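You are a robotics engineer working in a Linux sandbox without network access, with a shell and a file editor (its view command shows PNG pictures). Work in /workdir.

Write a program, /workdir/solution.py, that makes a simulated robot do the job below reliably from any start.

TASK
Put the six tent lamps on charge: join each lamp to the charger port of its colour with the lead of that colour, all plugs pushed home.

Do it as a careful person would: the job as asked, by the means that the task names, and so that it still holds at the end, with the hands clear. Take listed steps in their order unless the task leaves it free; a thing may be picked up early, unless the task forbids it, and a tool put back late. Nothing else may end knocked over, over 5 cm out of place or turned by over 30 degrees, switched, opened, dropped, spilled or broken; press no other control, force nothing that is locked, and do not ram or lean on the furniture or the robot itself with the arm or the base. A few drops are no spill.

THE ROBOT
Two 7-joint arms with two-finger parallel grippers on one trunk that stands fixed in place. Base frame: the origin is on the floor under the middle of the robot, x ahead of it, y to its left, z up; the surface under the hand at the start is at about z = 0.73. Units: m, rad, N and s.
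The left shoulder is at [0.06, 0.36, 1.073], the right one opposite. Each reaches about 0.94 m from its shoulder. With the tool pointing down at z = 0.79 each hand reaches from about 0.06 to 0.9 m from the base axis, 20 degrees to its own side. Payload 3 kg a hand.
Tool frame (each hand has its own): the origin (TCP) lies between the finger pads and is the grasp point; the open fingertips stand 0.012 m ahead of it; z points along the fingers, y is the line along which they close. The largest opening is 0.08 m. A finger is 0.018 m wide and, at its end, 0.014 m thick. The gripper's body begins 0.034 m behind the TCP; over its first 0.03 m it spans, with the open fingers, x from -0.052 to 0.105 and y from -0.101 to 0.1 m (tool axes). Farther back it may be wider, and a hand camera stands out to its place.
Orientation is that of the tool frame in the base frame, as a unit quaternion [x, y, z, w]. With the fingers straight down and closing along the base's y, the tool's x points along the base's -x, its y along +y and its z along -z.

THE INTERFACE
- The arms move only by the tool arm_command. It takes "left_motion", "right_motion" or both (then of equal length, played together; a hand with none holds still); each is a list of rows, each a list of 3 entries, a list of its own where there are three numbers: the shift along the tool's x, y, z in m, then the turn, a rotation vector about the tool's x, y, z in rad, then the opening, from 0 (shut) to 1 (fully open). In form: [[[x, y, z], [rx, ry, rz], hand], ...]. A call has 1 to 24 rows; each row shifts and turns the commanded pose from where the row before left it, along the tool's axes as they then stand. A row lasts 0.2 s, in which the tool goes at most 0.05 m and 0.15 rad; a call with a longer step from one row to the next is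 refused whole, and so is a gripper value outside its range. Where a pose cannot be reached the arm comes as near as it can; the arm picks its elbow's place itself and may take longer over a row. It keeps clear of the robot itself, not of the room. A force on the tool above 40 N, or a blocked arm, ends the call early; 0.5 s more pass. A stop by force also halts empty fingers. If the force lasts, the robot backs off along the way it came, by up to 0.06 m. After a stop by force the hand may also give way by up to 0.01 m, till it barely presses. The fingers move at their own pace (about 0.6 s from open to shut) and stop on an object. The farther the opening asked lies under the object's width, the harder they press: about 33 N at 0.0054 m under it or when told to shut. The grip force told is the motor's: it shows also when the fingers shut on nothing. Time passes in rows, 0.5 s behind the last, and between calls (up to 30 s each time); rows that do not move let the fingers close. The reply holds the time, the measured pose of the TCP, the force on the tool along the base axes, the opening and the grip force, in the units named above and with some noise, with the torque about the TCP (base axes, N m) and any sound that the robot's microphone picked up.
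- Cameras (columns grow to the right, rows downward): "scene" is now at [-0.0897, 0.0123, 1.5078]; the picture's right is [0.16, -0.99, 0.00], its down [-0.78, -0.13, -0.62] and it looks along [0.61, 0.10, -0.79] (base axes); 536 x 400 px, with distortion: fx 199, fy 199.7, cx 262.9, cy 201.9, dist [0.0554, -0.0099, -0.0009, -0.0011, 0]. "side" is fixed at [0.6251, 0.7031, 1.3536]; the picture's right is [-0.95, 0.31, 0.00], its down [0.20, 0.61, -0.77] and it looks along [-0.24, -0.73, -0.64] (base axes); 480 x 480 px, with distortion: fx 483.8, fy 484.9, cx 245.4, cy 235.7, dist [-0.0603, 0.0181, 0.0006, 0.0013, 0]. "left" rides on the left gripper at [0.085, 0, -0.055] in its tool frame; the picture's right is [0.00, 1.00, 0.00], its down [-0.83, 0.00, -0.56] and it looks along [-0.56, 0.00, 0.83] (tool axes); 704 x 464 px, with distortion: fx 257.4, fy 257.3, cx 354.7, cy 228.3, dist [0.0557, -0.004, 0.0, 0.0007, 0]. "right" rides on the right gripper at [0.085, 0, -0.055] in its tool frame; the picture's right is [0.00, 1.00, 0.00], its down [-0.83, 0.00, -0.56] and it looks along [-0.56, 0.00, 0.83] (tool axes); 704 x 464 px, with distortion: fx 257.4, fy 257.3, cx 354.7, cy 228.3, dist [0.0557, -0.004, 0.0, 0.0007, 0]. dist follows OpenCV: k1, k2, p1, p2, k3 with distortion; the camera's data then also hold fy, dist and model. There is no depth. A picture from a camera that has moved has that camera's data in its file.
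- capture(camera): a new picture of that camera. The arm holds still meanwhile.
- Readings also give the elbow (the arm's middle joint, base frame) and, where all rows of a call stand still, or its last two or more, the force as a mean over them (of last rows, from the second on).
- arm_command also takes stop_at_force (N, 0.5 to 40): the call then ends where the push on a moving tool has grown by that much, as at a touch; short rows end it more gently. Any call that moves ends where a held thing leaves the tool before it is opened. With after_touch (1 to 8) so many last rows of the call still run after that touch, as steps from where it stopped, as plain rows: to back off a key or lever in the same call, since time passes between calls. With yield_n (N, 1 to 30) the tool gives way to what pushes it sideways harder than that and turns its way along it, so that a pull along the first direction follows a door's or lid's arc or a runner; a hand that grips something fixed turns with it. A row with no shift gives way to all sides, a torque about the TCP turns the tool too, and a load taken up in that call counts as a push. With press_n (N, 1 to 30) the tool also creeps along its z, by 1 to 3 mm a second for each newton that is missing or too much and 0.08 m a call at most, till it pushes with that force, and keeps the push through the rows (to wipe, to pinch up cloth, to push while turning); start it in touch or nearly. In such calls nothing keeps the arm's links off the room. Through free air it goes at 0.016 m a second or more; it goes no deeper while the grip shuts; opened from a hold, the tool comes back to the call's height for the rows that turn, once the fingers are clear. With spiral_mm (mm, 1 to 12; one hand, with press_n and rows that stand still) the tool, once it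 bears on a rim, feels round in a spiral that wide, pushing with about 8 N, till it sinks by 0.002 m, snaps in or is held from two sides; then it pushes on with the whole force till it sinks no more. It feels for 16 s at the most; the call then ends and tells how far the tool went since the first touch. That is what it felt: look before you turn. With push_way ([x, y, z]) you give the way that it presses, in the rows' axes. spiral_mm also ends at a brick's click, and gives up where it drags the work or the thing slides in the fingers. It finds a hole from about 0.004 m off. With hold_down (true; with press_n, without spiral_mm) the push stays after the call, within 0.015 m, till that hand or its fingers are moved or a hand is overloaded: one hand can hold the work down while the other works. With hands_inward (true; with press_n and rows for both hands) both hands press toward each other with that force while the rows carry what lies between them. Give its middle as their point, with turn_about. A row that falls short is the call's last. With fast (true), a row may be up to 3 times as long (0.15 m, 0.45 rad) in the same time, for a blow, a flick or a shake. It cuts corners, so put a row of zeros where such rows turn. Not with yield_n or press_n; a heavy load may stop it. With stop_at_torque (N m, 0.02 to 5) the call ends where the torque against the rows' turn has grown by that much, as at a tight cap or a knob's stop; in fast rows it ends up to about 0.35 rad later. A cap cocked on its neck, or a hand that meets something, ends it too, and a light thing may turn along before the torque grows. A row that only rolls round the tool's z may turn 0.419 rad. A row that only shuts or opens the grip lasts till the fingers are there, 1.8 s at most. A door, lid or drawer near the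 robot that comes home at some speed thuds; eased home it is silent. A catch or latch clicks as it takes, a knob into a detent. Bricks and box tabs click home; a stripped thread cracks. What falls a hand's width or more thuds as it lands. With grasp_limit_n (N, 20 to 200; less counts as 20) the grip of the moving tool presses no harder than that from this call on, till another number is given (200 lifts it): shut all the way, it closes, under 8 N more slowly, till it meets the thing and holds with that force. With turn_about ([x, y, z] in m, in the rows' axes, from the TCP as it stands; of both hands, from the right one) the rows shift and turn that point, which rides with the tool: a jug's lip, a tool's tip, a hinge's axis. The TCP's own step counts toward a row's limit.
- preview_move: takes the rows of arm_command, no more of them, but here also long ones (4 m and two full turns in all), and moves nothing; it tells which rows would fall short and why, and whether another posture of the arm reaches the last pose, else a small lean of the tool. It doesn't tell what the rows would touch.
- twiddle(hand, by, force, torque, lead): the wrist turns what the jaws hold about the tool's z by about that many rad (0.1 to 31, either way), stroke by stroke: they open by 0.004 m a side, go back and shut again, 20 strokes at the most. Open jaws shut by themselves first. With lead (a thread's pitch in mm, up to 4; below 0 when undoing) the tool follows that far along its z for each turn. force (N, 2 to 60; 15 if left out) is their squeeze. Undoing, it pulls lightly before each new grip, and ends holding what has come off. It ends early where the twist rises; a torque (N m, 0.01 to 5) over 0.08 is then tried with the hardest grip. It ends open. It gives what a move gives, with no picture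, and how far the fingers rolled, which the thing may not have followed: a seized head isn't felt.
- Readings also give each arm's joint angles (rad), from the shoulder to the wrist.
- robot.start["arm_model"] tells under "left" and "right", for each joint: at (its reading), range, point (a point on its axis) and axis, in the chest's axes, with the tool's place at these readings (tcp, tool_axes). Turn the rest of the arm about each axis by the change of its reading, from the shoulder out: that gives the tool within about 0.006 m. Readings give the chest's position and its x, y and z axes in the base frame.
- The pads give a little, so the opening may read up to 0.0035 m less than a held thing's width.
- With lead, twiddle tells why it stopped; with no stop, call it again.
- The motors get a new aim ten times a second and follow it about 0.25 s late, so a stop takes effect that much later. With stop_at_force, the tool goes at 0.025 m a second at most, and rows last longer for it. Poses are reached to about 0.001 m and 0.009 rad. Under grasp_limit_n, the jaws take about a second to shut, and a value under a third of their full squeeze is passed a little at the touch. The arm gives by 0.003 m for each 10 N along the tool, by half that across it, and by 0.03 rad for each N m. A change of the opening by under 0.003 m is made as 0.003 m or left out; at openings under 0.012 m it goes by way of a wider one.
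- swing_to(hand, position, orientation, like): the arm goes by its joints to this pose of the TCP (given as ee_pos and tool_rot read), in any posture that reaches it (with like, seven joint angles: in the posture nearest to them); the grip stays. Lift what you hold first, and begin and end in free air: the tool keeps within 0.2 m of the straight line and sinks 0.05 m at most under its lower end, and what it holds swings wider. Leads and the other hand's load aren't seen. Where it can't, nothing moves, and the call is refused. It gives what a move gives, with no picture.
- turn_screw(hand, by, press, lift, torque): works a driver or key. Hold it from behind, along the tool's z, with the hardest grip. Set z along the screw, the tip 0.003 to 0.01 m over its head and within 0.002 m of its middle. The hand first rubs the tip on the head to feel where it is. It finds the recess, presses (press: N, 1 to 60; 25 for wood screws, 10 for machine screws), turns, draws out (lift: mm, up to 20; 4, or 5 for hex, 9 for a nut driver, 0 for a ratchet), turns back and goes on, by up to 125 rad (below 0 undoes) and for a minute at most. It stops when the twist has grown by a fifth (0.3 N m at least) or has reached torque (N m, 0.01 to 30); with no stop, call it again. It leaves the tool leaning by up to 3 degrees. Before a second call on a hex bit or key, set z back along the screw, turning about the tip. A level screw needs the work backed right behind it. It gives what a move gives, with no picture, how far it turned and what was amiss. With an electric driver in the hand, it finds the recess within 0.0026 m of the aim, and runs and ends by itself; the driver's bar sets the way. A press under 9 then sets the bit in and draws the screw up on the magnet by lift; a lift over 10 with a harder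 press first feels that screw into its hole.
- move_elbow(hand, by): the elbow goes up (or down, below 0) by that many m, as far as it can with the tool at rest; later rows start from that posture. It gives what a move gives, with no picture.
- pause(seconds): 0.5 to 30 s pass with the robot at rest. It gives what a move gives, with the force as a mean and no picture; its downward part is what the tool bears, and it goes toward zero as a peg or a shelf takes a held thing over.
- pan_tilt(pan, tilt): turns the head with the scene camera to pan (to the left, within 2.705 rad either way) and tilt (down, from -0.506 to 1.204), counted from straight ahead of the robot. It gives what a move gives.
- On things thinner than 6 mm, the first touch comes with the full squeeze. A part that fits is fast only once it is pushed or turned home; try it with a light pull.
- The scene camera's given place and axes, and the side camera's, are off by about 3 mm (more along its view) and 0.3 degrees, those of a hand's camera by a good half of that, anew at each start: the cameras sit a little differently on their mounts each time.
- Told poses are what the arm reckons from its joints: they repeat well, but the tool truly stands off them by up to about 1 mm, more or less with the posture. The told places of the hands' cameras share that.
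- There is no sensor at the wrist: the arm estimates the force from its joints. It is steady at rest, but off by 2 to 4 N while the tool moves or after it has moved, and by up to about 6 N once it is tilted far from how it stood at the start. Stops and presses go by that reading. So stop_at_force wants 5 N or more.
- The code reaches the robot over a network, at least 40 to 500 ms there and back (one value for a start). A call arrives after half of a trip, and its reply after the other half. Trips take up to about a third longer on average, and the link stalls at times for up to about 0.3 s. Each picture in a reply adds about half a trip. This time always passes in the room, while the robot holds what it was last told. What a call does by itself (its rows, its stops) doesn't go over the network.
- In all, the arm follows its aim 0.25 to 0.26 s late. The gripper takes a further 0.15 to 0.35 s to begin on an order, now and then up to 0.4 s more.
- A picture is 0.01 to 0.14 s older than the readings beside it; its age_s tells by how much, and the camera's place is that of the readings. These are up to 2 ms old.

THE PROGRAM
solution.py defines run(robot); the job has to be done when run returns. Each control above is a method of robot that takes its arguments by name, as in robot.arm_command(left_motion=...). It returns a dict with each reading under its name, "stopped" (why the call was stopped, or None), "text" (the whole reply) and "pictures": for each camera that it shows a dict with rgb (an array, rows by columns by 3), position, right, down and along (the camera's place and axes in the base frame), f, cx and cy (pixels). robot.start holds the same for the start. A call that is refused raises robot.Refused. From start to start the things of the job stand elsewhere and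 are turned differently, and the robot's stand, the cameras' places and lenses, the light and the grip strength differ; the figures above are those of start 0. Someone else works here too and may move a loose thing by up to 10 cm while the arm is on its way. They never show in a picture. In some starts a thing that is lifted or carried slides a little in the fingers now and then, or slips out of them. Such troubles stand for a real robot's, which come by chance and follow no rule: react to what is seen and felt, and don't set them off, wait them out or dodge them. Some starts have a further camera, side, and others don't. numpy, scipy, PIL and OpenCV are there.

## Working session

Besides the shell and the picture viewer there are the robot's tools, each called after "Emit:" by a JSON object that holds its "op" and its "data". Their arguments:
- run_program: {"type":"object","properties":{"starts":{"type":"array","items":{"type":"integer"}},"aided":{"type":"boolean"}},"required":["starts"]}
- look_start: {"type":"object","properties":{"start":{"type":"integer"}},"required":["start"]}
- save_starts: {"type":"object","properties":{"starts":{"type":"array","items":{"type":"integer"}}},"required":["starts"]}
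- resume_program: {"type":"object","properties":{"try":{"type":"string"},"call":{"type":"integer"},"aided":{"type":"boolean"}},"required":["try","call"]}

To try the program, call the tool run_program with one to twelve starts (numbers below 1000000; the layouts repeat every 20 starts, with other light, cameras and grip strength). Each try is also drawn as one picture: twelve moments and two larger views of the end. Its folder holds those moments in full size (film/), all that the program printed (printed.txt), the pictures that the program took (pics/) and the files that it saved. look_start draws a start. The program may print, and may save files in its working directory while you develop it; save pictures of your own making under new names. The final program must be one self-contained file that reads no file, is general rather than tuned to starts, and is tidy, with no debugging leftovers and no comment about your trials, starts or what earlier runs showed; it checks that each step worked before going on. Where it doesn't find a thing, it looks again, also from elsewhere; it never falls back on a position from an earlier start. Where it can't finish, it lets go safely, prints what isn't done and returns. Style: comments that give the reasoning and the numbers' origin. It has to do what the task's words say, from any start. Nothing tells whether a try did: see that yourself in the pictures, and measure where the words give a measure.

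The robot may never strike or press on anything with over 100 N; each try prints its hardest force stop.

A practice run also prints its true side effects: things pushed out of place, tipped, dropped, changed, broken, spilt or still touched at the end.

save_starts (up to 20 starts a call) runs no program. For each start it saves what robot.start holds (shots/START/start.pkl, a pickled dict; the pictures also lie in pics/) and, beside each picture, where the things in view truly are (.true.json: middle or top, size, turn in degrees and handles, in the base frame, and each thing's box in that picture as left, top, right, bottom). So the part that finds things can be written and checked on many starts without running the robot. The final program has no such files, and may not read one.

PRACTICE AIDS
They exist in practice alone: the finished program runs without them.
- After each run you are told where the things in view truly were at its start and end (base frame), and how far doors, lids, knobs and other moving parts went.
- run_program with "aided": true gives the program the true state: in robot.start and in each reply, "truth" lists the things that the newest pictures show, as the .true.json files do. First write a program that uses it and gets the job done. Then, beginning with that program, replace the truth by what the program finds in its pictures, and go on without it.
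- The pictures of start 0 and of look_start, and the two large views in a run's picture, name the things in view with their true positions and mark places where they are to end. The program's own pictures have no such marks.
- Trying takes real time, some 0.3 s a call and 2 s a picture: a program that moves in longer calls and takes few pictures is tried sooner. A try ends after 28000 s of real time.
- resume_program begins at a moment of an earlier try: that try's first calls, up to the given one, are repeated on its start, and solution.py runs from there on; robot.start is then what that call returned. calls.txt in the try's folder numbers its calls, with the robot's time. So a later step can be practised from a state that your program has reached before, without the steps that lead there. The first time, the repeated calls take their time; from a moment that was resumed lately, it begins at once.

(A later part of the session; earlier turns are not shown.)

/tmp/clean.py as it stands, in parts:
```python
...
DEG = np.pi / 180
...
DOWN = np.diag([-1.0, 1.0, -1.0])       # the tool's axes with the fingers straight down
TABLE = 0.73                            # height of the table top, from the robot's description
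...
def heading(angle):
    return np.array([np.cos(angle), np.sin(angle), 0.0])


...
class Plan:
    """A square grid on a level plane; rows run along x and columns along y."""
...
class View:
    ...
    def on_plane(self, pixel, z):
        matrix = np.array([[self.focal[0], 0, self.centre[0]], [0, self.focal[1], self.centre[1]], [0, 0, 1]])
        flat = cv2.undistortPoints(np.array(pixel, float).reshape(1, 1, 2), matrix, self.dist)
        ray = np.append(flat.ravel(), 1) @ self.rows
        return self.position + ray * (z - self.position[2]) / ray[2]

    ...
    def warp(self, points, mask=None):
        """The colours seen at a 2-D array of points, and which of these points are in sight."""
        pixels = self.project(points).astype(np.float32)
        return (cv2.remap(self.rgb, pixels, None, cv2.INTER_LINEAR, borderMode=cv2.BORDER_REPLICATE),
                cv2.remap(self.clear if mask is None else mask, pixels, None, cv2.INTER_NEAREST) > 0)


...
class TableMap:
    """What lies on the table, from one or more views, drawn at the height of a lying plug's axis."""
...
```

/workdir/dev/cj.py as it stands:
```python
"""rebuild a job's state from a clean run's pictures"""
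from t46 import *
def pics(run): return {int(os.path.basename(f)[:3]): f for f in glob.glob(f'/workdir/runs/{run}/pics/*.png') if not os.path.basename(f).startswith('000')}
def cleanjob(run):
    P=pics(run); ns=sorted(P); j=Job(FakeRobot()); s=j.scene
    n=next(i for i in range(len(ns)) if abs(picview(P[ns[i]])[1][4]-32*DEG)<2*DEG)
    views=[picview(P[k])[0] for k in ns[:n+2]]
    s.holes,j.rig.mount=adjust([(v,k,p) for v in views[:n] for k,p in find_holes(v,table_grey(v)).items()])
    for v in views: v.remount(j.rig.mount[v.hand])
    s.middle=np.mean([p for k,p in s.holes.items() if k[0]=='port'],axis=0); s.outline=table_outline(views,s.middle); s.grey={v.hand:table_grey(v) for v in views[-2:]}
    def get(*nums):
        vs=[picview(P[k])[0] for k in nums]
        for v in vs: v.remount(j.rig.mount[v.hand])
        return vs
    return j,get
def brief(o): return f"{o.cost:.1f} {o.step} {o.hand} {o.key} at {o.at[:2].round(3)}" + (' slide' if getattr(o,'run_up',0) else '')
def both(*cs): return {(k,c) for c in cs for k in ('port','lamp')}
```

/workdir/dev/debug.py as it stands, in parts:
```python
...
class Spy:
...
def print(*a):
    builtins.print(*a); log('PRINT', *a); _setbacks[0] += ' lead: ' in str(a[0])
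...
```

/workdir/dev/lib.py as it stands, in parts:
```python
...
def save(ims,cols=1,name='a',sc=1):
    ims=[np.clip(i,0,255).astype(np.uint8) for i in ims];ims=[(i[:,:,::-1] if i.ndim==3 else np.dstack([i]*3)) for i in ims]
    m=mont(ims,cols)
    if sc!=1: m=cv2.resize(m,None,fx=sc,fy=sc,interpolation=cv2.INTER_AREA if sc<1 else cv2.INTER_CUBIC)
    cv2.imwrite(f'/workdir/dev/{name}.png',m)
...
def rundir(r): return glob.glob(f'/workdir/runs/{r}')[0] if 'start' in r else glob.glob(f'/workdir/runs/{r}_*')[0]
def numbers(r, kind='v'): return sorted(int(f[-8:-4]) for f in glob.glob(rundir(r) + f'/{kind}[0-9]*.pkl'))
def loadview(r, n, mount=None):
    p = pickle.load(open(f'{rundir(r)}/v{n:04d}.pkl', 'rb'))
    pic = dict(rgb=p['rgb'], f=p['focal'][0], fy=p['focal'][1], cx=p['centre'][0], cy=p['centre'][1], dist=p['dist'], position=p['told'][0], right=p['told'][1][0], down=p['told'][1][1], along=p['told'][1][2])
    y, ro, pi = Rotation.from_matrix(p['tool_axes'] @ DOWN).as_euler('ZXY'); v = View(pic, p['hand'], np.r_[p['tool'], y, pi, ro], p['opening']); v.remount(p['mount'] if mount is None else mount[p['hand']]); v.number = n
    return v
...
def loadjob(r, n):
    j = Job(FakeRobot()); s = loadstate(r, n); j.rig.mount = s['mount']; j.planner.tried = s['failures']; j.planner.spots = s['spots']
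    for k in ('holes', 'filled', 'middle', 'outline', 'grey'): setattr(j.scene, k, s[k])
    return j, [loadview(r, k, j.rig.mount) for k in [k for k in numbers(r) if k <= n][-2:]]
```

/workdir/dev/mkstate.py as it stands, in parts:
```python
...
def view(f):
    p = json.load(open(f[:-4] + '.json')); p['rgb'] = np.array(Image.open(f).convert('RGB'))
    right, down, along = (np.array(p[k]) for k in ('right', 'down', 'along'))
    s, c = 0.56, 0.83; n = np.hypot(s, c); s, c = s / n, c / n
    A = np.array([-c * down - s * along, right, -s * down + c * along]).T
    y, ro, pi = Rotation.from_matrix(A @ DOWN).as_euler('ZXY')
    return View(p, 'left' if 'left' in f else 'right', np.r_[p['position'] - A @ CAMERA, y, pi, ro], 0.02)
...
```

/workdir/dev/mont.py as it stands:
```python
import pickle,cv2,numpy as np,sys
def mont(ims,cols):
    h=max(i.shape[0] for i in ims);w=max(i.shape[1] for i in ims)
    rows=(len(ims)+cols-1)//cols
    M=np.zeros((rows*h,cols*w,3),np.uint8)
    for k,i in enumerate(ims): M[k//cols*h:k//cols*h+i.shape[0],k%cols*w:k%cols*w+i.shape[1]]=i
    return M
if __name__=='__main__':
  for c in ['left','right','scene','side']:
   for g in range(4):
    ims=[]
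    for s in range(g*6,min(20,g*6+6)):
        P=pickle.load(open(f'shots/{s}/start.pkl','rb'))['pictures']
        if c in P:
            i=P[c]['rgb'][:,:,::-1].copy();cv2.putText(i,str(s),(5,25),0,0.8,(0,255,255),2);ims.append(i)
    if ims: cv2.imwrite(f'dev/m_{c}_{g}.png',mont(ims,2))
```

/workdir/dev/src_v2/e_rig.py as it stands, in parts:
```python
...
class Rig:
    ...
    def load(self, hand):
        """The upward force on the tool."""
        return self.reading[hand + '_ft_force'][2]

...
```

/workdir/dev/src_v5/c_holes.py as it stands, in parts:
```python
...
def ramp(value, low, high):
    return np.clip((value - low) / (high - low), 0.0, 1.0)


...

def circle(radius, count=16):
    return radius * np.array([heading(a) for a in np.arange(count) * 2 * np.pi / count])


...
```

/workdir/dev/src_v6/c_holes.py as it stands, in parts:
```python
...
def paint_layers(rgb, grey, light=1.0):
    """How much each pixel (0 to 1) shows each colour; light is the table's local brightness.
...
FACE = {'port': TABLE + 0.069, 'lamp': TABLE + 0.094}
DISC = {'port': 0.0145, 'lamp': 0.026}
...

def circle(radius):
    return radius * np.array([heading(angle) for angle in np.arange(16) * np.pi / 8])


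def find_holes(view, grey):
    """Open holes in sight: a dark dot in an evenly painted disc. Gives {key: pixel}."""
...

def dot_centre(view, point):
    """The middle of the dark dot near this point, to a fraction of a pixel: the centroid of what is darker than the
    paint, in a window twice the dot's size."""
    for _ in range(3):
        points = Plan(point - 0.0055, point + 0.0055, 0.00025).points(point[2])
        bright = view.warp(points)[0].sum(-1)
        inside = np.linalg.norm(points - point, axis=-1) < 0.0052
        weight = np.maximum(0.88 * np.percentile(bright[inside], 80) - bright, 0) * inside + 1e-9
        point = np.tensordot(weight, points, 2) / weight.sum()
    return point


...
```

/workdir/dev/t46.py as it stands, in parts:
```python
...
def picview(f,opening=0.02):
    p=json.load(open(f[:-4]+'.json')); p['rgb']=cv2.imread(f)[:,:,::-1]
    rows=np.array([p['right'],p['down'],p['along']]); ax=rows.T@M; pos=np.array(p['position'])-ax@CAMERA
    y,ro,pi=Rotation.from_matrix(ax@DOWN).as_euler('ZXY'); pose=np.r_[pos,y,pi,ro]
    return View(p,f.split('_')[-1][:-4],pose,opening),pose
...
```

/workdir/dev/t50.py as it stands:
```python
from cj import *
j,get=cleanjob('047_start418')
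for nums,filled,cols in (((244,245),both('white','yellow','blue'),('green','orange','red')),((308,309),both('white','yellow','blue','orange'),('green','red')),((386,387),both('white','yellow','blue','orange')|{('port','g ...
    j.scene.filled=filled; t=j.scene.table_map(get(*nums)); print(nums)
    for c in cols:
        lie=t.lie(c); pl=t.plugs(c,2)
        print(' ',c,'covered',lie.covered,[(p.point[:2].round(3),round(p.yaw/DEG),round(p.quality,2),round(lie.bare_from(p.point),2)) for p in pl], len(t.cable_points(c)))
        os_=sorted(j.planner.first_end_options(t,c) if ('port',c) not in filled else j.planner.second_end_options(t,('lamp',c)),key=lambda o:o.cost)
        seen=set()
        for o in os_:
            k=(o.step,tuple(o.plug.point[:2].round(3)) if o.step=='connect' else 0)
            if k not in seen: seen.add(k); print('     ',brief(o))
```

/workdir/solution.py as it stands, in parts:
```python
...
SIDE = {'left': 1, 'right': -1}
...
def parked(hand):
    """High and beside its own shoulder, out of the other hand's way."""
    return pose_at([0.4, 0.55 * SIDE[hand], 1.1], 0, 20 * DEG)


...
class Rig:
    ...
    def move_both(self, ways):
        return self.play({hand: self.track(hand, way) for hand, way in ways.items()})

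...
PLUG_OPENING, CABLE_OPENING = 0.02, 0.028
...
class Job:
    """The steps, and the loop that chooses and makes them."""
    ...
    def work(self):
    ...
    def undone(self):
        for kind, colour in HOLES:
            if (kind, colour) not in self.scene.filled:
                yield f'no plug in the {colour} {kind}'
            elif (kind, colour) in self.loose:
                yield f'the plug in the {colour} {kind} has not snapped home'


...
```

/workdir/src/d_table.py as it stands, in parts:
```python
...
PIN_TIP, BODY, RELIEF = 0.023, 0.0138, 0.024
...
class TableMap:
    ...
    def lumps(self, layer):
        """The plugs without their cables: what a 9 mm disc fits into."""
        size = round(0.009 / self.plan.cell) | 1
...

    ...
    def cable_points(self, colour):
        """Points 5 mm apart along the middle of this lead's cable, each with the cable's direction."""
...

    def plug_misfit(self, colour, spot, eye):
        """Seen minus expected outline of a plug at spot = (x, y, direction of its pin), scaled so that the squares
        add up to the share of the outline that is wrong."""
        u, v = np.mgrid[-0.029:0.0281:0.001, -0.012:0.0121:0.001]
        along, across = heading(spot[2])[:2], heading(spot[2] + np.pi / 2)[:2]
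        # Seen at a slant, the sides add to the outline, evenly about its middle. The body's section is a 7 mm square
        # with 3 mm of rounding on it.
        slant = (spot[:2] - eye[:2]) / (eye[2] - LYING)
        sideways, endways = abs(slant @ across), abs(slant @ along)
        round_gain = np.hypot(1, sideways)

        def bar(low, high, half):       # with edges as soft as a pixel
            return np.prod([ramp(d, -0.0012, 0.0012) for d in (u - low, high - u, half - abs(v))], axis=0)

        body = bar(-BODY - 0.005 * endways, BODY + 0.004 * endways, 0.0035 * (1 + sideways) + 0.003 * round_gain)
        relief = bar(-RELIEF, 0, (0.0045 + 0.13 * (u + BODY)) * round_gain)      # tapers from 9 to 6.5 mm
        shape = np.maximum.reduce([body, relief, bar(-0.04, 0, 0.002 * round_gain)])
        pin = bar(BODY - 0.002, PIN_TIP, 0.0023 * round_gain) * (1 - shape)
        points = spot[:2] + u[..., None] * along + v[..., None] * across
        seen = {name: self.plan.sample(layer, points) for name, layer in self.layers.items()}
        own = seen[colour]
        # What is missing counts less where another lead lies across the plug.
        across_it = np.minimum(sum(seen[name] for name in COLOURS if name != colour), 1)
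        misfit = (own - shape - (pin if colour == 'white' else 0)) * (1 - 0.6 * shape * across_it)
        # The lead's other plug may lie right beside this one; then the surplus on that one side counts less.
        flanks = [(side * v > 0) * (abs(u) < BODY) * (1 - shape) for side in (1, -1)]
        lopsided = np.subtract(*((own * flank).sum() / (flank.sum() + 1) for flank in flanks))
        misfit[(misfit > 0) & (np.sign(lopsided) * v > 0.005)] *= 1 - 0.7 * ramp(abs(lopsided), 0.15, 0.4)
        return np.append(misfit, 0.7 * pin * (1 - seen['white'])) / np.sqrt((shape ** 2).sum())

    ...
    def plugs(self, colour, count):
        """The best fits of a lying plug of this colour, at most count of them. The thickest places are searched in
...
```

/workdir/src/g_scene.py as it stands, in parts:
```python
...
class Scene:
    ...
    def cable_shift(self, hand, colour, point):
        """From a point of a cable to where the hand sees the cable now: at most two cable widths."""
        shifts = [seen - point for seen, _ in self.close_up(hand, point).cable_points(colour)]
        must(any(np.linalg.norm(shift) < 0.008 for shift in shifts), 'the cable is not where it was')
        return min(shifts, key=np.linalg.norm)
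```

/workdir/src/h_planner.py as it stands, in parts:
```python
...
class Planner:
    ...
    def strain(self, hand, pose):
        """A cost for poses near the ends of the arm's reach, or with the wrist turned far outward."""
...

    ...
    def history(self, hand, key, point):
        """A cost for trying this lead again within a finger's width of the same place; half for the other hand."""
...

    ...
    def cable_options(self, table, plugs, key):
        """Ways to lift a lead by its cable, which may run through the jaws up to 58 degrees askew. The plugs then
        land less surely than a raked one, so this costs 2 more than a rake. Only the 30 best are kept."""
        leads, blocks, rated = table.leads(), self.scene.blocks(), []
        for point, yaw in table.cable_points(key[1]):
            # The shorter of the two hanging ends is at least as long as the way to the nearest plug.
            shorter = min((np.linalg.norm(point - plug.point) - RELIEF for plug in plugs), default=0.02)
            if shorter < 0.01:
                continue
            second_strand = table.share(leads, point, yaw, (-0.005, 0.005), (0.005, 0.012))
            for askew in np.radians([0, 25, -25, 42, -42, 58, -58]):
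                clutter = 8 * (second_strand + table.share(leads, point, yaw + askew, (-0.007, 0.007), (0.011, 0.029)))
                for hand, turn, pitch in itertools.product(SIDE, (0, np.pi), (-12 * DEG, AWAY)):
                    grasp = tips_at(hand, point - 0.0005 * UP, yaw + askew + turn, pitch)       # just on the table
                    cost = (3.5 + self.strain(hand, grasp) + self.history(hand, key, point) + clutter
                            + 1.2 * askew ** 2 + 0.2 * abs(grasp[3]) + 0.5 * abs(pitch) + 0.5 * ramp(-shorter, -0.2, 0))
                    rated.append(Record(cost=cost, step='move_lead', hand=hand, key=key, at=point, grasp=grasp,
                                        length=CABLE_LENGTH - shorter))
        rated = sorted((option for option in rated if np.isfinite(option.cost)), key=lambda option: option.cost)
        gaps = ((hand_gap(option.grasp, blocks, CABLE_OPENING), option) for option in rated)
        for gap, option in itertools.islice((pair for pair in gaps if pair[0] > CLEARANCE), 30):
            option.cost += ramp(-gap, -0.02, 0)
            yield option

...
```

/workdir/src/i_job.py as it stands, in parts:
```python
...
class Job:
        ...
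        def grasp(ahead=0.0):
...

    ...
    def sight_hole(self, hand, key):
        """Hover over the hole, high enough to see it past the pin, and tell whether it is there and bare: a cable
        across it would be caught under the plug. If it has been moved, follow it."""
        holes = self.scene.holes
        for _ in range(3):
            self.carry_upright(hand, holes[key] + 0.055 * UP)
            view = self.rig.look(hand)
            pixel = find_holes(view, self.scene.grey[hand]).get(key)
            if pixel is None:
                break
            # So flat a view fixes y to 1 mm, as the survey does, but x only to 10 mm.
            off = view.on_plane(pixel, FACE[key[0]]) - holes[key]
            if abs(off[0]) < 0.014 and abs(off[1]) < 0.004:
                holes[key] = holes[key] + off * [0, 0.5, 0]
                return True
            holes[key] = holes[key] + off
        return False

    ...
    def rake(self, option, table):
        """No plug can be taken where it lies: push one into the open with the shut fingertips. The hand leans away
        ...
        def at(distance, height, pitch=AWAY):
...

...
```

View /workdir/dev/a.png

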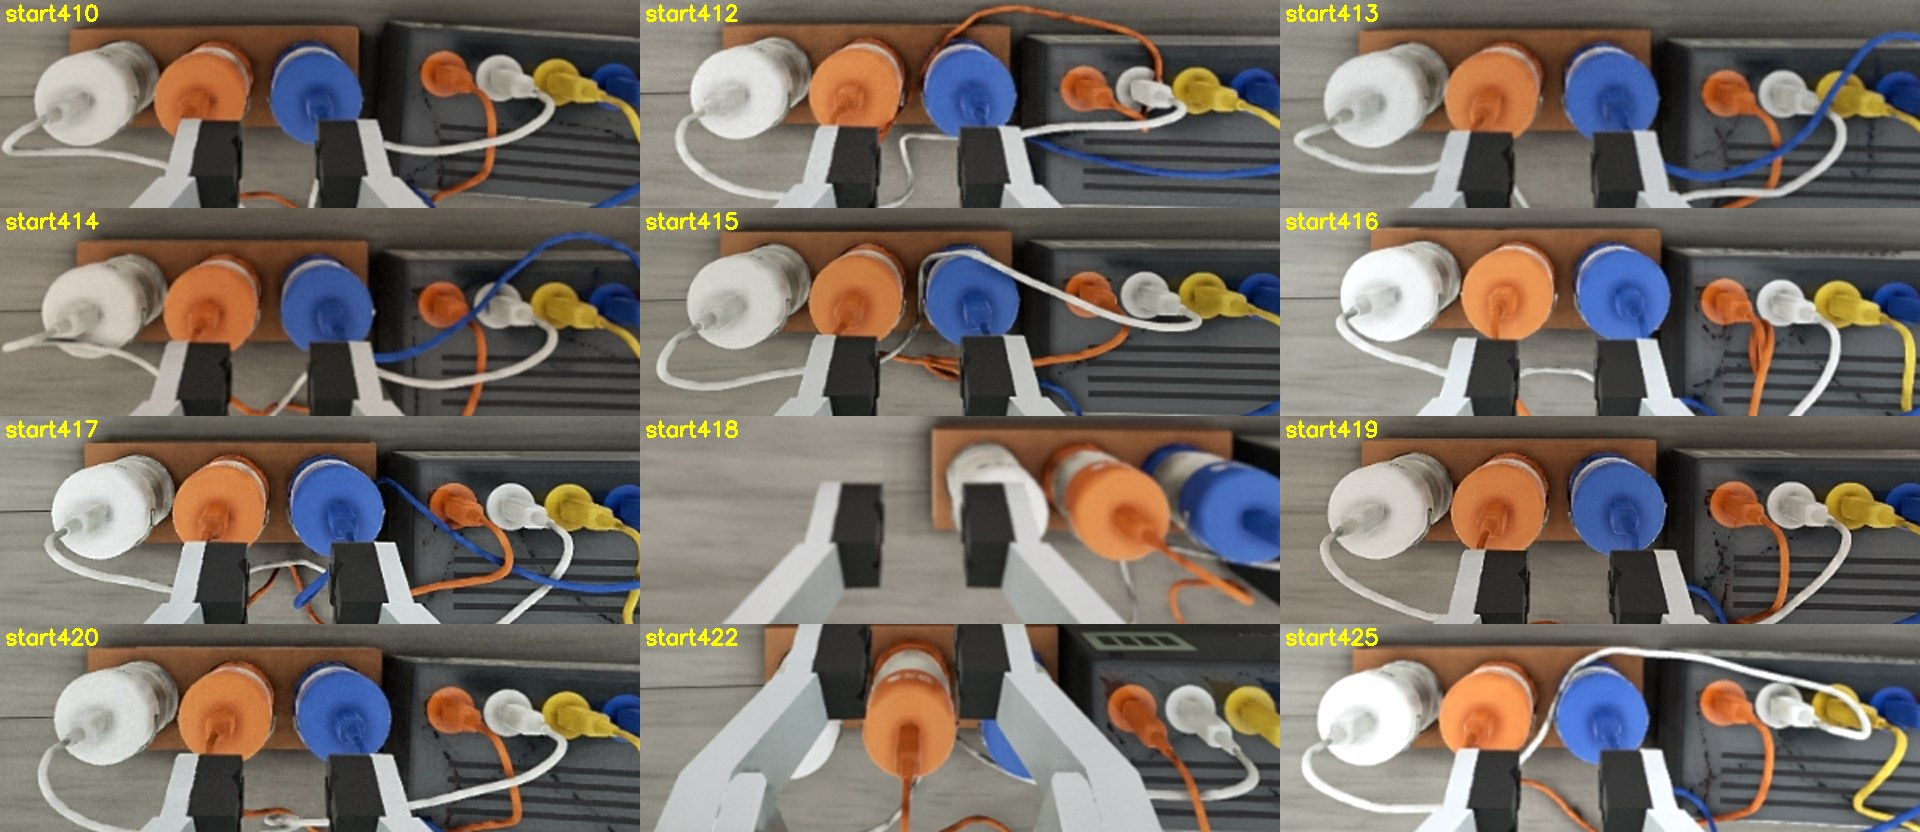

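```bash
cd /workdir; cp -r src dev/src_043; python3 - <<'EOF'
import re
def sub(f,a,b):
    s=open(f).read(); assert s.count(a)==1,(f,a,s.count(a)); open(f,'w').write(s.replace(a,b))
sub('src/c_holes.py','''def dot_centre(view, point):''','''def cable_beside(view, grey, port, colour):
    """Whether a cable of this colour crosses the dark ring round a port's disc. It then takes a tenth of it or more."""
    ring = view.warp(port + circle(1.25 * DISC['port'], 48)[None])[0]
    return paint_layers(ring, grey)[colour].mean() > 0.05


def dot_centre(view, point):''')
sub('src/c_holes.py','''def circle(radius):
    return radius * np.array([heading(angle) for angle in np.arange(16) * np.pi / 8])''','''def circle(radius, count=16):
    return radius * np.array([heading(angle) for angle in np.arange(count) * 2 * np.pi / count])''')
sub('src/i_job.py','''        """Hover over the hole, high enough to see it past the pin, and tell whether it is there and bare: a cable
        across it would be caught under the plug. If it has been moved, follow it."""
        holes = self.scene.holes
''','''        """Hover over the hole, high enough to see it past the pin, and tell whether it is there and bare. A cable
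        across it would be caught under the plug; beside a port, the plug's own would too, as it slackens on the way
        down. If the hole has been moved, follow it."""
        holes, grey = self.scene.holes, self.scene.grey[hand]
''')
sub('src/i_job.py','''find_holes(view, self.scene.grey[hand]).get(key)''','''find_holes(view, grey).get(key)''')
sub('src/i_job.py','''            off = view.on_plane(pixel, FACE[key[0]]) - holes[key]
            if abs(off[0]) < 0.014 and abs(off[1]) < 0.004:
                holes[key] = holes[key] + off * [0, 0.5, 0]
                return True
            holes[key] = holes[key] + off
''','''            seen = view.on_plane(pixel, FACE[key[0]])
            off = seen - holes[key]
            if abs(off[0]) < 0.014 and abs(off[1]) < 0.004:
                holes[key] = holes[key] + off * [0, 0.5, 0]
                return key[0] == 'lamp' or not cable_beside(view, grey, seen, key[1])
            holes[key] = seen
''')
sub('src/h_planner.py','''        """Ways to lift a lead by its cable, which may run through the jaws up to 58 degrees askew. The plugs then
        land less surely than a raked one, so this costs 2 more than a rake. Only the 30 best are kept."""
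        leads, blocks, rated = table.leads(), self.scene.blocks(), []
        for point, yaw in table.cable_points(key[1]):
            # The shorter of the two hanging ends is at least as long as the way to the nearest plug.
            shorter = min((np.linalg.norm(point - plug.point) - RELIEF for plug in plugs), default=0.02)
            if shorter < 0.01:
                continue
''','''        """Ways to lift a lead by its cable, which may run through the jaws up to 58 degrees askew. The plugs then
        land less surely than a raked one, so this costs 2 more than a rake. Only the 30 best are kept.

        By or right behind a plug, the lead hangs and lands at full length. That costs 5 more: it is for a lead that
        lies over the row with little else to get at."""
        leads, blocks, rated = table.leads(), self.scene.blocks(), []
        for point, yaw in table.grip_points(key[1], plugs):
            # The shorter of the two hanging ends is at least as long as the way to the nearest plug.
            shorter = min((np.linalg.norm(point - plug.point) - RELIEF for plug in plugs), default=0.02)
''')
sub('src/h_planner.py','''                    cost = (3.5 + self.strain(hand, grasp) + self.history(hand, key, point) + clutter
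                            + 1.2 * askew ** 2 + 0.2 * abs(grasp[3]) + 0.5 * abs(pitch) + 0.5 * ramp(-shorter, -0.2, 0))
''','''                    cost = (3.5 + self.strain(hand, grasp) + self.history(hand, key, point) + clutter
                            + 1.2 * askew ** 2 + 0.2 * abs(grasp[3]) + 0.5 * abs(pitch)
                            + 0.5 * ramp(-shorter, -0.2, 0) + 5 * (shorter < 0.01))
''')
sub('src/d_table.py','''    def plug_misfit(self''','''    def grip_points(self, colour, plugs):
        """The cable's points, and these plugs as two more."""
        return self.cable_points(colour) + [(np.append(plug.point[:2], TABLE), plug.yaw) for plug in plugs]

    def plug_misfit(self''')
sub('src/g_scene.py','''        """From a point of a cable to where the hand sees the cable now: at most two cable widths."""
        shifts = [seen - point for seen, _ in self.close_up(hand, point).cable_points(colour)]
''','''        """From a point of a lead to where the hand sees the lead now: at most two cable widths."""
        close_up = self.close_up(hand, point)
        shifts = [seen - point for seen, _ in close_up.grip_points(colour, close_up.plugs(colour, 2))]
''')
EOF
cd dev; python3 t50.py | tail -8
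```

```text
      1.0 connect left ('lamp', 'green') at [0.449 0.248]
      3.0 lay_again left ('port', 'green') at [0.63 0.19]
  red covered 0 [(array([0.371, 0.244]), -161, np.float64(0.9), np.float64(1.0)), (array([0.371, 0.259]), -166, np.float64(0.81), np.float64(1.0))] 82
      0.9 connect left ('port', 'red') at [0.331 0.231] slide
      1.1 connect left ('port', 'red') at [0.33  0.249] slide
(414, 415, 417, 418, 421, 422)
  red covered 0 [(array([0.544, 0.244]), 172, np.float64(0.81), np.float64(1.0)), (array([0.573, 0.235]), -22, np.float64(0.81), np.float64(1.0))] 0
      12.3 move_lead left ('port', 'red') at [0.544 0.244]
```

```bash
cd /workdir/dev; cat > mkres.py <<'EOF'
"""mkres.py RUN 'python set of filled keys': a debug build that goes on with the job from a step's end of a clean run"""
from cj import *
import base64
j,get=cleanjob(sys.argv[1]); s=j.scene
st=dict(holes={k:v.tolist() for k,v in s.holes.items()},middle=s.middle.tolist(),outline=s.outline.tolist(),grey={k:v.tolist() for k,v in s.grey.items()},mount={k:v.tolist() for k,v in j.rig.mount.items()},posture=j.rig.posture,filled=eval(sys.argv[2]))
src=''.join(open(f).read() for f in sorted(glob.glob('/workdir/src/[a-y]_*.py')))+open('/workdir/dev/debug.py').read()
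src+=f'''
ST = {st!r}
def run(robot):
    start = robot.start
    start.setdefault('chest position', [0, 0, 1.073])
    start.setdefault('arm_model', {{h: {{'point': [None, [0.06, 0.36 * s, 0]]}} for h, s in SIDE.items()}})
    job = Job(Spy(robot)); rig, scene = job.rig, job.scene
    arr = lambda d, t=float: {{k: np.array(v, t) for k, v in d.items()}}
    scene.holes, scene.grey, rig.mount = arr(ST['holes']), arr(ST['grey'], np.float32), arr(ST['mount'])
    scene.middle, scene.outline, scene.filled, rig.posture = np.array(ST['middle']), np.array(ST['outline']), ST['filled'], ST['posture']
    rig.opening = {{h: PLUG_OPENING for h in SIDE}}
    scene.find_row = scene.look_down
    job.work()
    job.rig.move_both({{hand: [parked(hand)] for hand in SIDE}})
    print(list(job.undone()))
'''
open('/workdir/solution.py','w').write(src)
EOF
python3 mkres.py 047_start418 "both('white','yellow','blue','orange','green')"; cd ..; python3 -m py_compile solution.py; rm -rf __pycache__; tail -14 runs/047_start418/calls.txt | tr '\n' ';'
```

```text
363 684.0 s arm_command;364 685.4 s arm_command;365 689.2 s swing_to;366 691.7 s swing_to;367 693.6 s arm_command;368 693.7 s capture;369 693.9 s capture;370 697.6 s arm_command;371 697.7 s capture;372 697.8 s capture;373 701.6 s arm_command;374 701.8 s capture;375 701.9 s capture;376 707.2 s arm_command;
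```

Emit:
{"op": "resume_program", "data": {"try": "047_start418", "call": 367}}

```text
start 418: the program crashed; ended at 696 s after 3 calls; force stops 0; side effects: none; picture: runs/049_start418/film.png
truly, at the start (base frame, m): red lead middle [0.539, -0.136, 0.733]; red plug middle [0.534, 0.0, 0.736], turned 138.0 degrees; red plug middle [0.565, -0.008, 0.736], turned -160.0 degrees; yellow lead middle [0.39, 0.35, 0.733]; yellow plug middle [0.408, 0.217, 0.736], turned 106.0 degrees; yellow plug middle [0.44, 0.226, 0.736], turned 152.0 degrees; green lead middle [0.479, -0.151, 0.734]; green plug middle [0.402, -0.041, 0.737], turned -64.0 degrees; green plug middle [0.432, -0.025, 0.736], turned -45.0 degrees; blue lead middle [0.526, 0.277, 0.733]; blue plug middle [0.532, 0.142, 0.736], turned 114.0 degrees; blue plug middle [0.565, 0.148, 0.736], turned 80.0 degrees; orange lead middle [0.461, -0.052, 0.733]; orange plug middle [0.468, 0.082, 0.736], turned -18.0 degrees; orange plug middle [0.501, 0.076, 0.736], turned -5.0 degrees; white lead middle [0.471, 0.283, 0.733]
truly, at the end (base frame, m): red lead middle [0.68, 0.237, 0.789]; red plug middle [0.546, 0.243, 0.742], turned 165.0 degrees; red plug middle [0.576, 0.234, 0.744], turned 174.0 degrees; yellow lead middle [0.693, 0.212, 0.826]; yellow plug middle [0.63, 0.082, 0.814], turned -179.0 degrees; yellow plug middle [0.63, 0.34, 0.838], turned -1.0 degrees; green lead middle [0.662, 0.234, 0.828]; green plug middle [0.63, 0.268, 0.838], turned 180.0 degrees; green plug middle [0.63, 0.19, 0.814], turned 90.0 degrees; blue lead middle [0.686, 0.007, 0.849]; blue plug middle [0.63, 0.118, 0.814], turned 179.0 degrees; blue plug middle [0.63, -0.067, 0.838], turned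 1.0 degrees; orange lead middle [0.688, -0.06, 0.83]; orange plug middle [0.63, 0.01, 0.814], turned 0.0 degrees; orange plug middle [0.63, -0.14, 0.838], turned 91.0 degrees; white lead middle [0.667, -0.101, 0.825]
Traceback (most recent call last):
  File "solution.py", line 1690, in run
    job.work()
    ~~~~~~~~^^
  File "solution.py", line 1668, in _worked
    try: _work(self)
         ~~~~~^^^^^^
  File "solution.py", line 1540, in work
    option, table = self.choose(views)
                    ~~~~~~~~~~~^^^^^^^
  File "solution.py", line 1526, in choose
    option = self.planner.next_step(table)
  File "solution.py", line 1612, in _nexted
    pickle.dump({k: v for k, v in self.scene.__dict__.items() if k != 'rig'} | dict(spots=self.spots, failures=[Record(hand=f.hand, key=f.key, at=f.at) for f in self.tried], mount=self.rig.mount, posture=self.rig.posture), open(f's{_calls[0]:04d}.pkl', 'wb'))
    ~~~~~~~~~~~^^^^^^^^^^^^^^^^^^^^^^^^^^^^^^^^^^^^^^^^^^^^^^^^^^^^^^^^^^^^^^^^^^^^^^^^^^^^^^^^^^^^^^^^^^^^^^^^^^^^^^^^^^^^^^^^^^^^^^^^^^^^^^^^^^^^^^^^^^^^^^^^^^^^^^^^^^^^^^^^^^^^^^^^^^^^^^^^^^^^^^^^^^^^^^^^^^^^^^^^^^^^^^^^^^^^^^^^^^^^^^^^^^^^^^^^^^^^^^^^^^^^
_pickle.PicklingError: Can't pickle <class '<run_path>.Scene'>: import of module '<run_path>' failed
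```

```bash
cd /workdir/dev; sed -i 's/    scene.find_row = scene.look_down/    Scene.find_row = Scene.look_down/' mkres.py; python3 mkres.py 047_start418 "both('white','yellow','blue','orange','green')"
```

```text
(no output)
```

Emit:
{"op": "resume_program", "data": {"try": "047_start418", "call": 367}}

```text
start 418: the program ran to its end; ended at 760 s after 44 calls; force stops 0; side effects: none; picture: runs/050_start418/film.png
truly, at the start (base frame, m): red lead middle [0.539, -0.136, 0.733]; red plug middle [0.534, 0.0, 0.736], turned 138.0 degrees; red plug middle [0.565, -0.008, 0.736], turned -160.0 degrees; yellow lead middle [0.39, 0.35, 0.733]; yellow plug middle [0.408, 0.217, 0.736], turned 106.0 degrees; yellow plug middle [0.44, 0.226, 0.736], turned 152.0 degrees; green lead middle [0.479, -0.151, 0.734]; green plug middle [0.402, -0.041, 0.737], turned -64.0 degrees; green plug middle [0.432, -0.025, 0.736], turned -45.0 degrees; blue lead middle [0.526, 0.277, 0.733]; blue plug middle [0.532, 0.142, 0.736], turned 114.0 degrees; blue plug middle [0.565, 0.148, 0.736], turned 80.0 degrees; orange lead middle [0.461, -0.052, 0.733]; orange plug middle [0.468, 0.082, 0.736], turned -18.0 degrees; orange plug middle [0.501, 0.076, 0.736], turned -5.0 degrees; white lead middle [0.471, 0.283, 0.733]
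truly, at the end (base frame, m): red lead middle [0.68, 0.237, 0.789]; red plug middle [0.546, 0.243, 0.742], turned 165.0 degrees; red plug middle [0.576, 0.234, 0.744], turned 174.0 degrees; yellow lead middle [0.693, 0.212, 0.826]; yellow plug middle [0.63, 0.082, 0.814], turned -179.0 degrees; yellow plug middle [0.63, 0.34, 0.838], turned -1.0 degrees; green lead middle [0.662, 0.234, 0.828]; green plug middle [0.63, 0.268, 0.838], turned 180.0 degrees; green plug middle [0.63, 0.19, 0.814], turned 90.0 degrees; blue lead middle [0.686, 0.007, 0.849]; blue plug middle [0.63, 0.118, 0.814], turned 179.0 degrees; blue plug middle [0.63, -0.067, 0.838], turned 1.0 degrees; orange lead middle [0.688, -0.06, 0.83]; orange plug middle [0.63, 0.01, 0.814], turned 0.0 degrees; orange plug middle [0.63, -0.14, 0.838], turned 91.0 degrees; white lead middle [0.667, -0.101, 0.825]
red lead: the cable is not where it was
red lead: the cable is not where it was
['no plug in the red port', 'no plug in the red lamp']
```

```bash
cd /workdir; grep -E "STEP|look|PRINT" runs/050_start418/log.txt | tr '\n' ';' | cut -c1-900; cd dev; cat > t54.py <<'EOF'
from lib import *
r='050_start418'; ns=numbers(r); j,_=loadjob(r,numbers(r,'s')[0]); ims=[]
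for n in ns:
    v=loadview(r,n)
    if v.position[2]<0.95:
        p=np.array([0.544,0.244,TABLE]); t=TableMap([v],j.scene.blocks(),j.scene.outline,Plan(p-0.06,p+0.06,0.0005))
        print(n,[(q.point.round(3),round(q.yaw/DEG),round(q.quality,2)) for q in t.plugs('red',2)],[x[0].round(3) for x in t.cable_points('red')])
        ims+=[v.rgb[60:400,180:530],cv2.resize(np.dstack([t.layers['red']*255,t.seen*80,t.seen*80]).astype(np.float32),(340,340))]
save(ims,4)
EOF
python3 t54.py
```

```text
   look left 2;   look right 3;STEP move_lead left ('port', 'red') cost 12.72 at [0.545 0.243] buried 0 1.00 lean 0 call 3;   look left 5;   look right 6;STEP move_lead left ('port', 'red') cost 12.28 at [0.544 0.244] buried 0 1.00 lean 0 call 6;   look left 8;   look right 9;STEP move_lead left ('port', 'red') cost 12.28 at [0.544 0.244] buried 0 1.00 lean 0 call 9;   look left 11;PRINT red lead: the cable is not where it was;   look left 16;   look right 17;   look left 19;   look right 20;STEP move_lead right ('port', 'red') cost 15.05 at [0.545 0.243] buried 0 1.00 lean 0 call 20;   look left 22;   look right 23;STEP move_lead right ('port', 'red') cost 14.51 at [0.546 0.244] buried 0 1.00 lean 0 call 23;   look left 25;   look right 26;STEP move_lead right ('port', 'red') cost 14.51 at [0.546 0.244] buried 0 1.00 lean 0 call 26;   look right 28;PRINT red lead: the cable is not where
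11 [(array([0.557, 0.24 , 0.736]), -8, np.float64(0.91))] []
28 [(array([0.557, 0.24 , 0.736]), -9, np.float64(0.92))] []
```

View /workdir/dev/a.png

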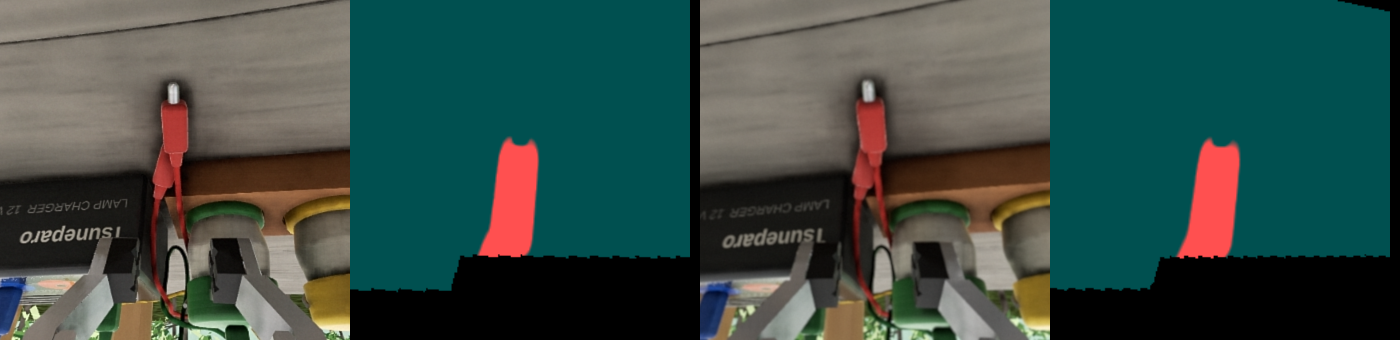

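```bash
cd /workdir; cat > dev/ed.py <<'EOF'
def sub(f,a,b):
    f='/workdir/src/'+f; s=open(f).read(); assert s.count(a)==1,(f,a,s.count(a)); open(f,'w').write(s.replace(a,b))
EOF
cd dev; python3 - <<'EOF'
from ed import sub
sub('d_table.py','''    def grip_points(self, colour, plugs):
        """The cable's points, and these plugs as two more."""
        return self.cable_points(colour) + [(np.append(plug.point[:2], TABLE), plug.yaw) for plug in plugs]

''','')
sub('h_planner.py','''        for point, yaw in table.grip_points(key[1], plugs):
''','''        for point, yaw in table.cable_points(key[1]) + [(np.append(plug.point[:2], TABLE), plug.yaw) for plug in plugs]:
''')
sub('g_scene.py','''        """From a point of a lead to where the hand sees the lead now: at most two cable widths."""
        close_up = self.close_up(hand, point)
        shifts = [seen - point for seen, _ in close_up.grip_points(colour, close_up.plugs(colour, 2))]
''','''        """From a point of a lead to where the hand sees its cable now: at most two cable widths. A point on a plug
        needs no such aim."""
        close_up = self.close_up(hand, point)
        if close_up.plan.at(close_up.lumps(close_up.layers[colour]), point) > 0.5:
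            return np.zeros(3)
        shifts = [seen - point for seen, _ in close_up.cable_points(colour)]
''')
EOF
python3 mkres.py 047_start418 "both('white','yellow','blue','orange','green')"
```

```text
(no output)
```

Emit:
{"op": "resume_program", "data": {"try": "047_start418", "call": 367}}

```text
start 418: the program ran to its end; ended at 1093 s after 233 calls; force stops 0; side effects: none; picture: runs/051_start418/film.png
truly, at the start (base frame, m): red lead middle [0.539, -0.136, 0.733]; red plug middle [0.534, 0.0, 0.736], turned 138.0 degrees; red plug middle [0.565, -0.008, 0.736], turned -160.0 degrees; yellow lead middle [0.39, 0.35, 0.733]; yellow plug middle [0.408, 0.217, 0.736], turned 106.0 degrees; yellow plug middle [0.44, 0.226, 0.736], turned 152.0 degrees; green lead middle [0.479, -0.151, 0.734]; green plug middle [0.402, -0.041, 0.737], turned -64.0 degrees; green plug middle [0.432, -0.025, 0.736], turned -45.0 degrees; blue lead middle [0.526, 0.277, 0.733]; blue plug middle [0.532, 0.142, 0.736], turned 114.0 degrees; blue plug middle [0.565, 0.148, 0.736], turned 80.0 degrees; orange lead middle [0.461, -0.052, 0.733]; orange plug middle [0.468, 0.082, 0.736], turned -18.0 degrees; orange plug middle [0.501, 0.076, 0.736], turned -5.0 degrees; white lead middle [0.471, 0.283, 0.733]
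truly, at the end (base frame, m): red lead middle [0.618, 0.258, 0.824]; red plug middle [0.631, 0.154, 0.814], turned -1.0 degrees; red plug middle [0.579, 0.221, 0.737], turned 95.0 degrees; yellow lead middle [0.698, 0.207, 0.835]; yellow plug middle [0.63, 0.082, 0.814], turned -179.0 degrees; yellow plug middle [0.63, 0.34, 0.838], turned -2.0 degrees; green lead middle [0.596, 0.236, 0.812]; green plug middle [0.63, 0.268, 0.838], turned 179.0 degrees; green plug middle [0.63, 0.19, 0.814], turned 90.0 degrees; blue lead middle [0.686, 0.007, 0.849]; blue plug middle [0.63, 0.118, 0.814], turned 179.0 degrees; blue plug middle [0.63, -0.067, 0.838], turned 1.0 degrees; orange lead middle [0.688, -0.06, 0.83]; orange plug middle [0.63, 0.01, 0.814], turned 0.0 degrees; orange plug middle [0.63, -0.14, 0.838], turned 91.0 degrees; white lead middle [0.667, -0.101, 0.825]
red lead: the plug did not go home
['no plug in the red lamp']
```

```bash
cd /workdir; grep -E "STEP|PRINT|sight" runs/051_start418/log.txt | cut -c1-100 | uniq | tr '\n' ';' | cut -c1-2500; cd dev; cat > t55.py <<'EOF'
from lib import *
r=sys.argv[1]; ims=[]
for n in numbers(r):
    v=loadview(r,n); 
    p=pickle.load(open(f'{rundir(r)}/v{n:04d}.pkl','rb')); pitch=Rotation.from_matrix(p['tool_axes'] @ DOWN).as_euler('ZXY')[2]
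    if (v.hand==sys.argv[2] and abs(pitch-32*DEG)<0.03 and (not ims or n-last>12)) or pitch<-40*DEG:
        im=v.rgb[20:340,130:550].astype(np.uint8).copy(); cv2.putText(im,str(n),(5,20),0,0.7,(255,255,0),2); ims.append(im)
        if pitch>0: last=n
save(ims[:16],4,sc=0.85)
EOF
python3 t55.py 051_start418 left
```

```text
STEP move_lead left ('port', 'red') cost 12.83 at [0.545 0.243] buried 0 1.00 lean 0 call 3;STEP move_lead left ('port', 'red') cost 12.33 at [0.547 0.243] buried 0 1.00 lean 0 call 6;STEP move_lead left ('port', 'red') cost 12.33 at [0.547 0.243] buried 0 1.00 lean 0 call 9;STEP connect left ('port', 'red') cost 0.31 at [0.451 0.62 ] buried 0 1.00 lean 45 call 27;sight_hole ('port', 'red') True [ 0. -0.  0.] calls 2;STEP lay_again left ('port', 'red') cost 4.5 at [0.63  0.154] buried 0 1.00 lean 0 call 59;sight_hole ('port', 'red') True [ 0. -0.  0.] calls 2;STEP lay_again left ('port', 'red') cost 6.0 at [0.63  0.154] buried 0 1.00 lean 0 call 89;sight_hole ('port', 'red') True [ 0. -0.  0.] calls 2;PRINT red lead: the plug did not go home;STEP connect left ('port', 'red') cost 2.91 at [0.43  0.365] buried 0 1.00 lean 45 call 145;sight_hole ('port', 'red') True [ 0. -0.  0.] calls 2;STEP lay_again right ('port', 'red') cost 10.82 at [0.63  0.154] buried 1 0.38 lean 0 call 186;STEP lay_again right ('port', 'red') cost 10.82 at [0.63  0.154] buried 1 0.38 lean 0 call 189;STEP lay_again right ('port', 'red') cost 10.82 at [0.63  0.154] buried 1 0.38 lean 0 call 192;sight_hole ('port', 'red') True [0.  0.4 0. ] calls 2;STEP none 11;PRINT ['no plug in the red lamp'];
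```

View /workdir/dev/a.png

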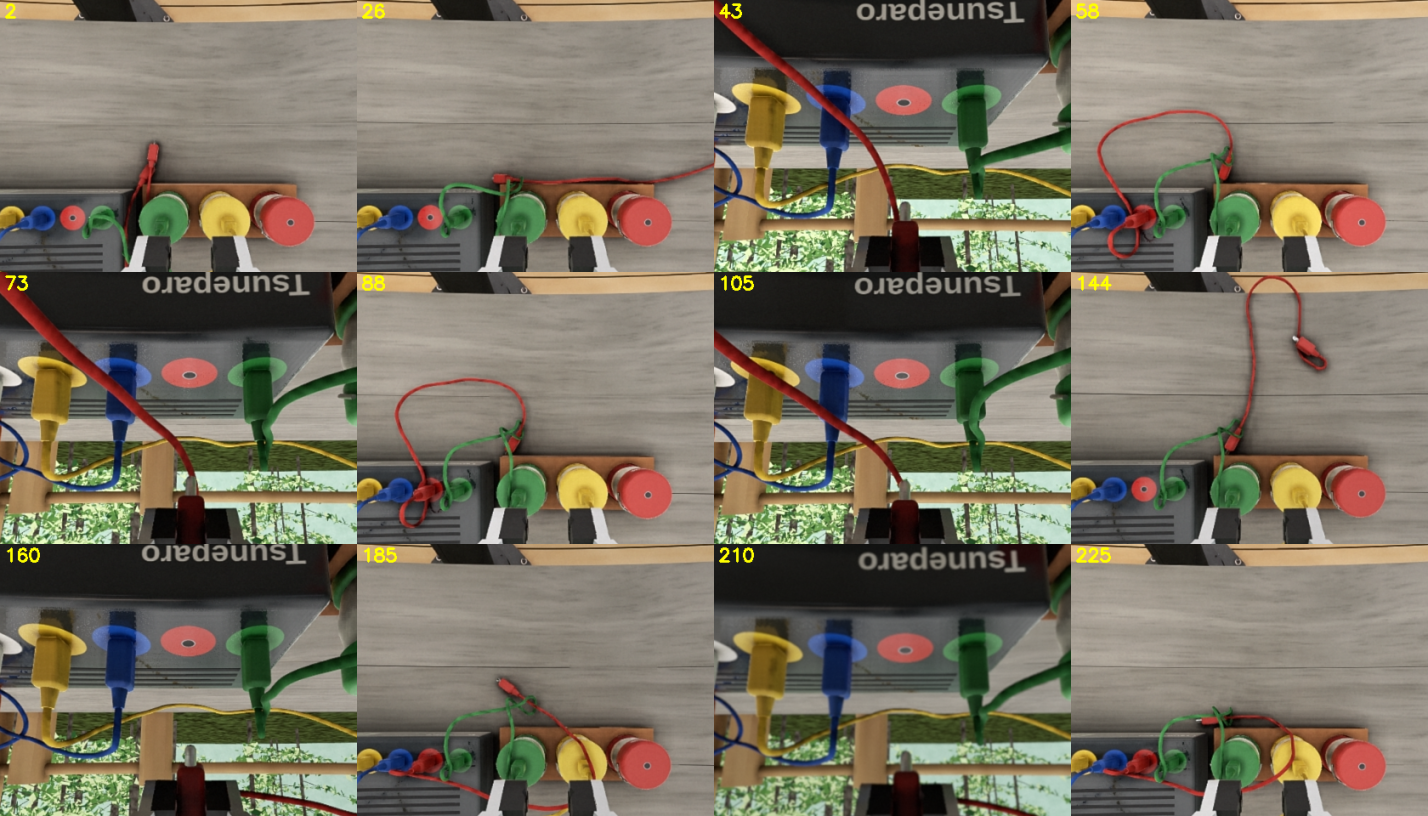

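```bash
cd /workdir; ls -d runs/*start18 runs/*start38 runs/*start58 runs/*start78 runs/*start118 runs/*start218 runs/*start318 2>/dev/null | tr '\n' ' '; cd dev; cat > t56.py <<'EOF'
from cj import *
rows=[]
for run in sys.argv[2:]:
    P=pics(run); ims=[]; prev=None
    for n in sorted(P):
        if not P[n].endswith(sys.argv[1]+'.png'): continue
        v,p=picview(P[n])
        if abs(p[4]-32*DEG)<0.03 and p[2]>0.95:
            im=v.rgb[0:260,120:520].astype(np.uint8).copy(); cv2.putText(im,f'{run[:3]} {n}',(5,20),0,0.7,(255,255,0),2); ims.append(im)
    print(run,len(ims)); rows+= (ims[-8:-1]+[0*ims[0]]*7)[:7]
save(rows,7,sc=0.62)
EOF
python3 t56.py right $(cd ../runs; ls -d 0[2-4]*start18 *start38 *start58 *start78 *start118 *start218 *start318 047_start418 2>/dev/null)
```

```text
runs/008_start18 runs/022_start38 runs/025_start58 runs/026_start58 runs/027_start78 runs/030_start118 runs/036_start218 runs/042_start318 022_start38 9
025_start58 14
026_start58 14
027_start78 14
030_start118 14
036_start218 14
042_start318 15
047_start418 15
```

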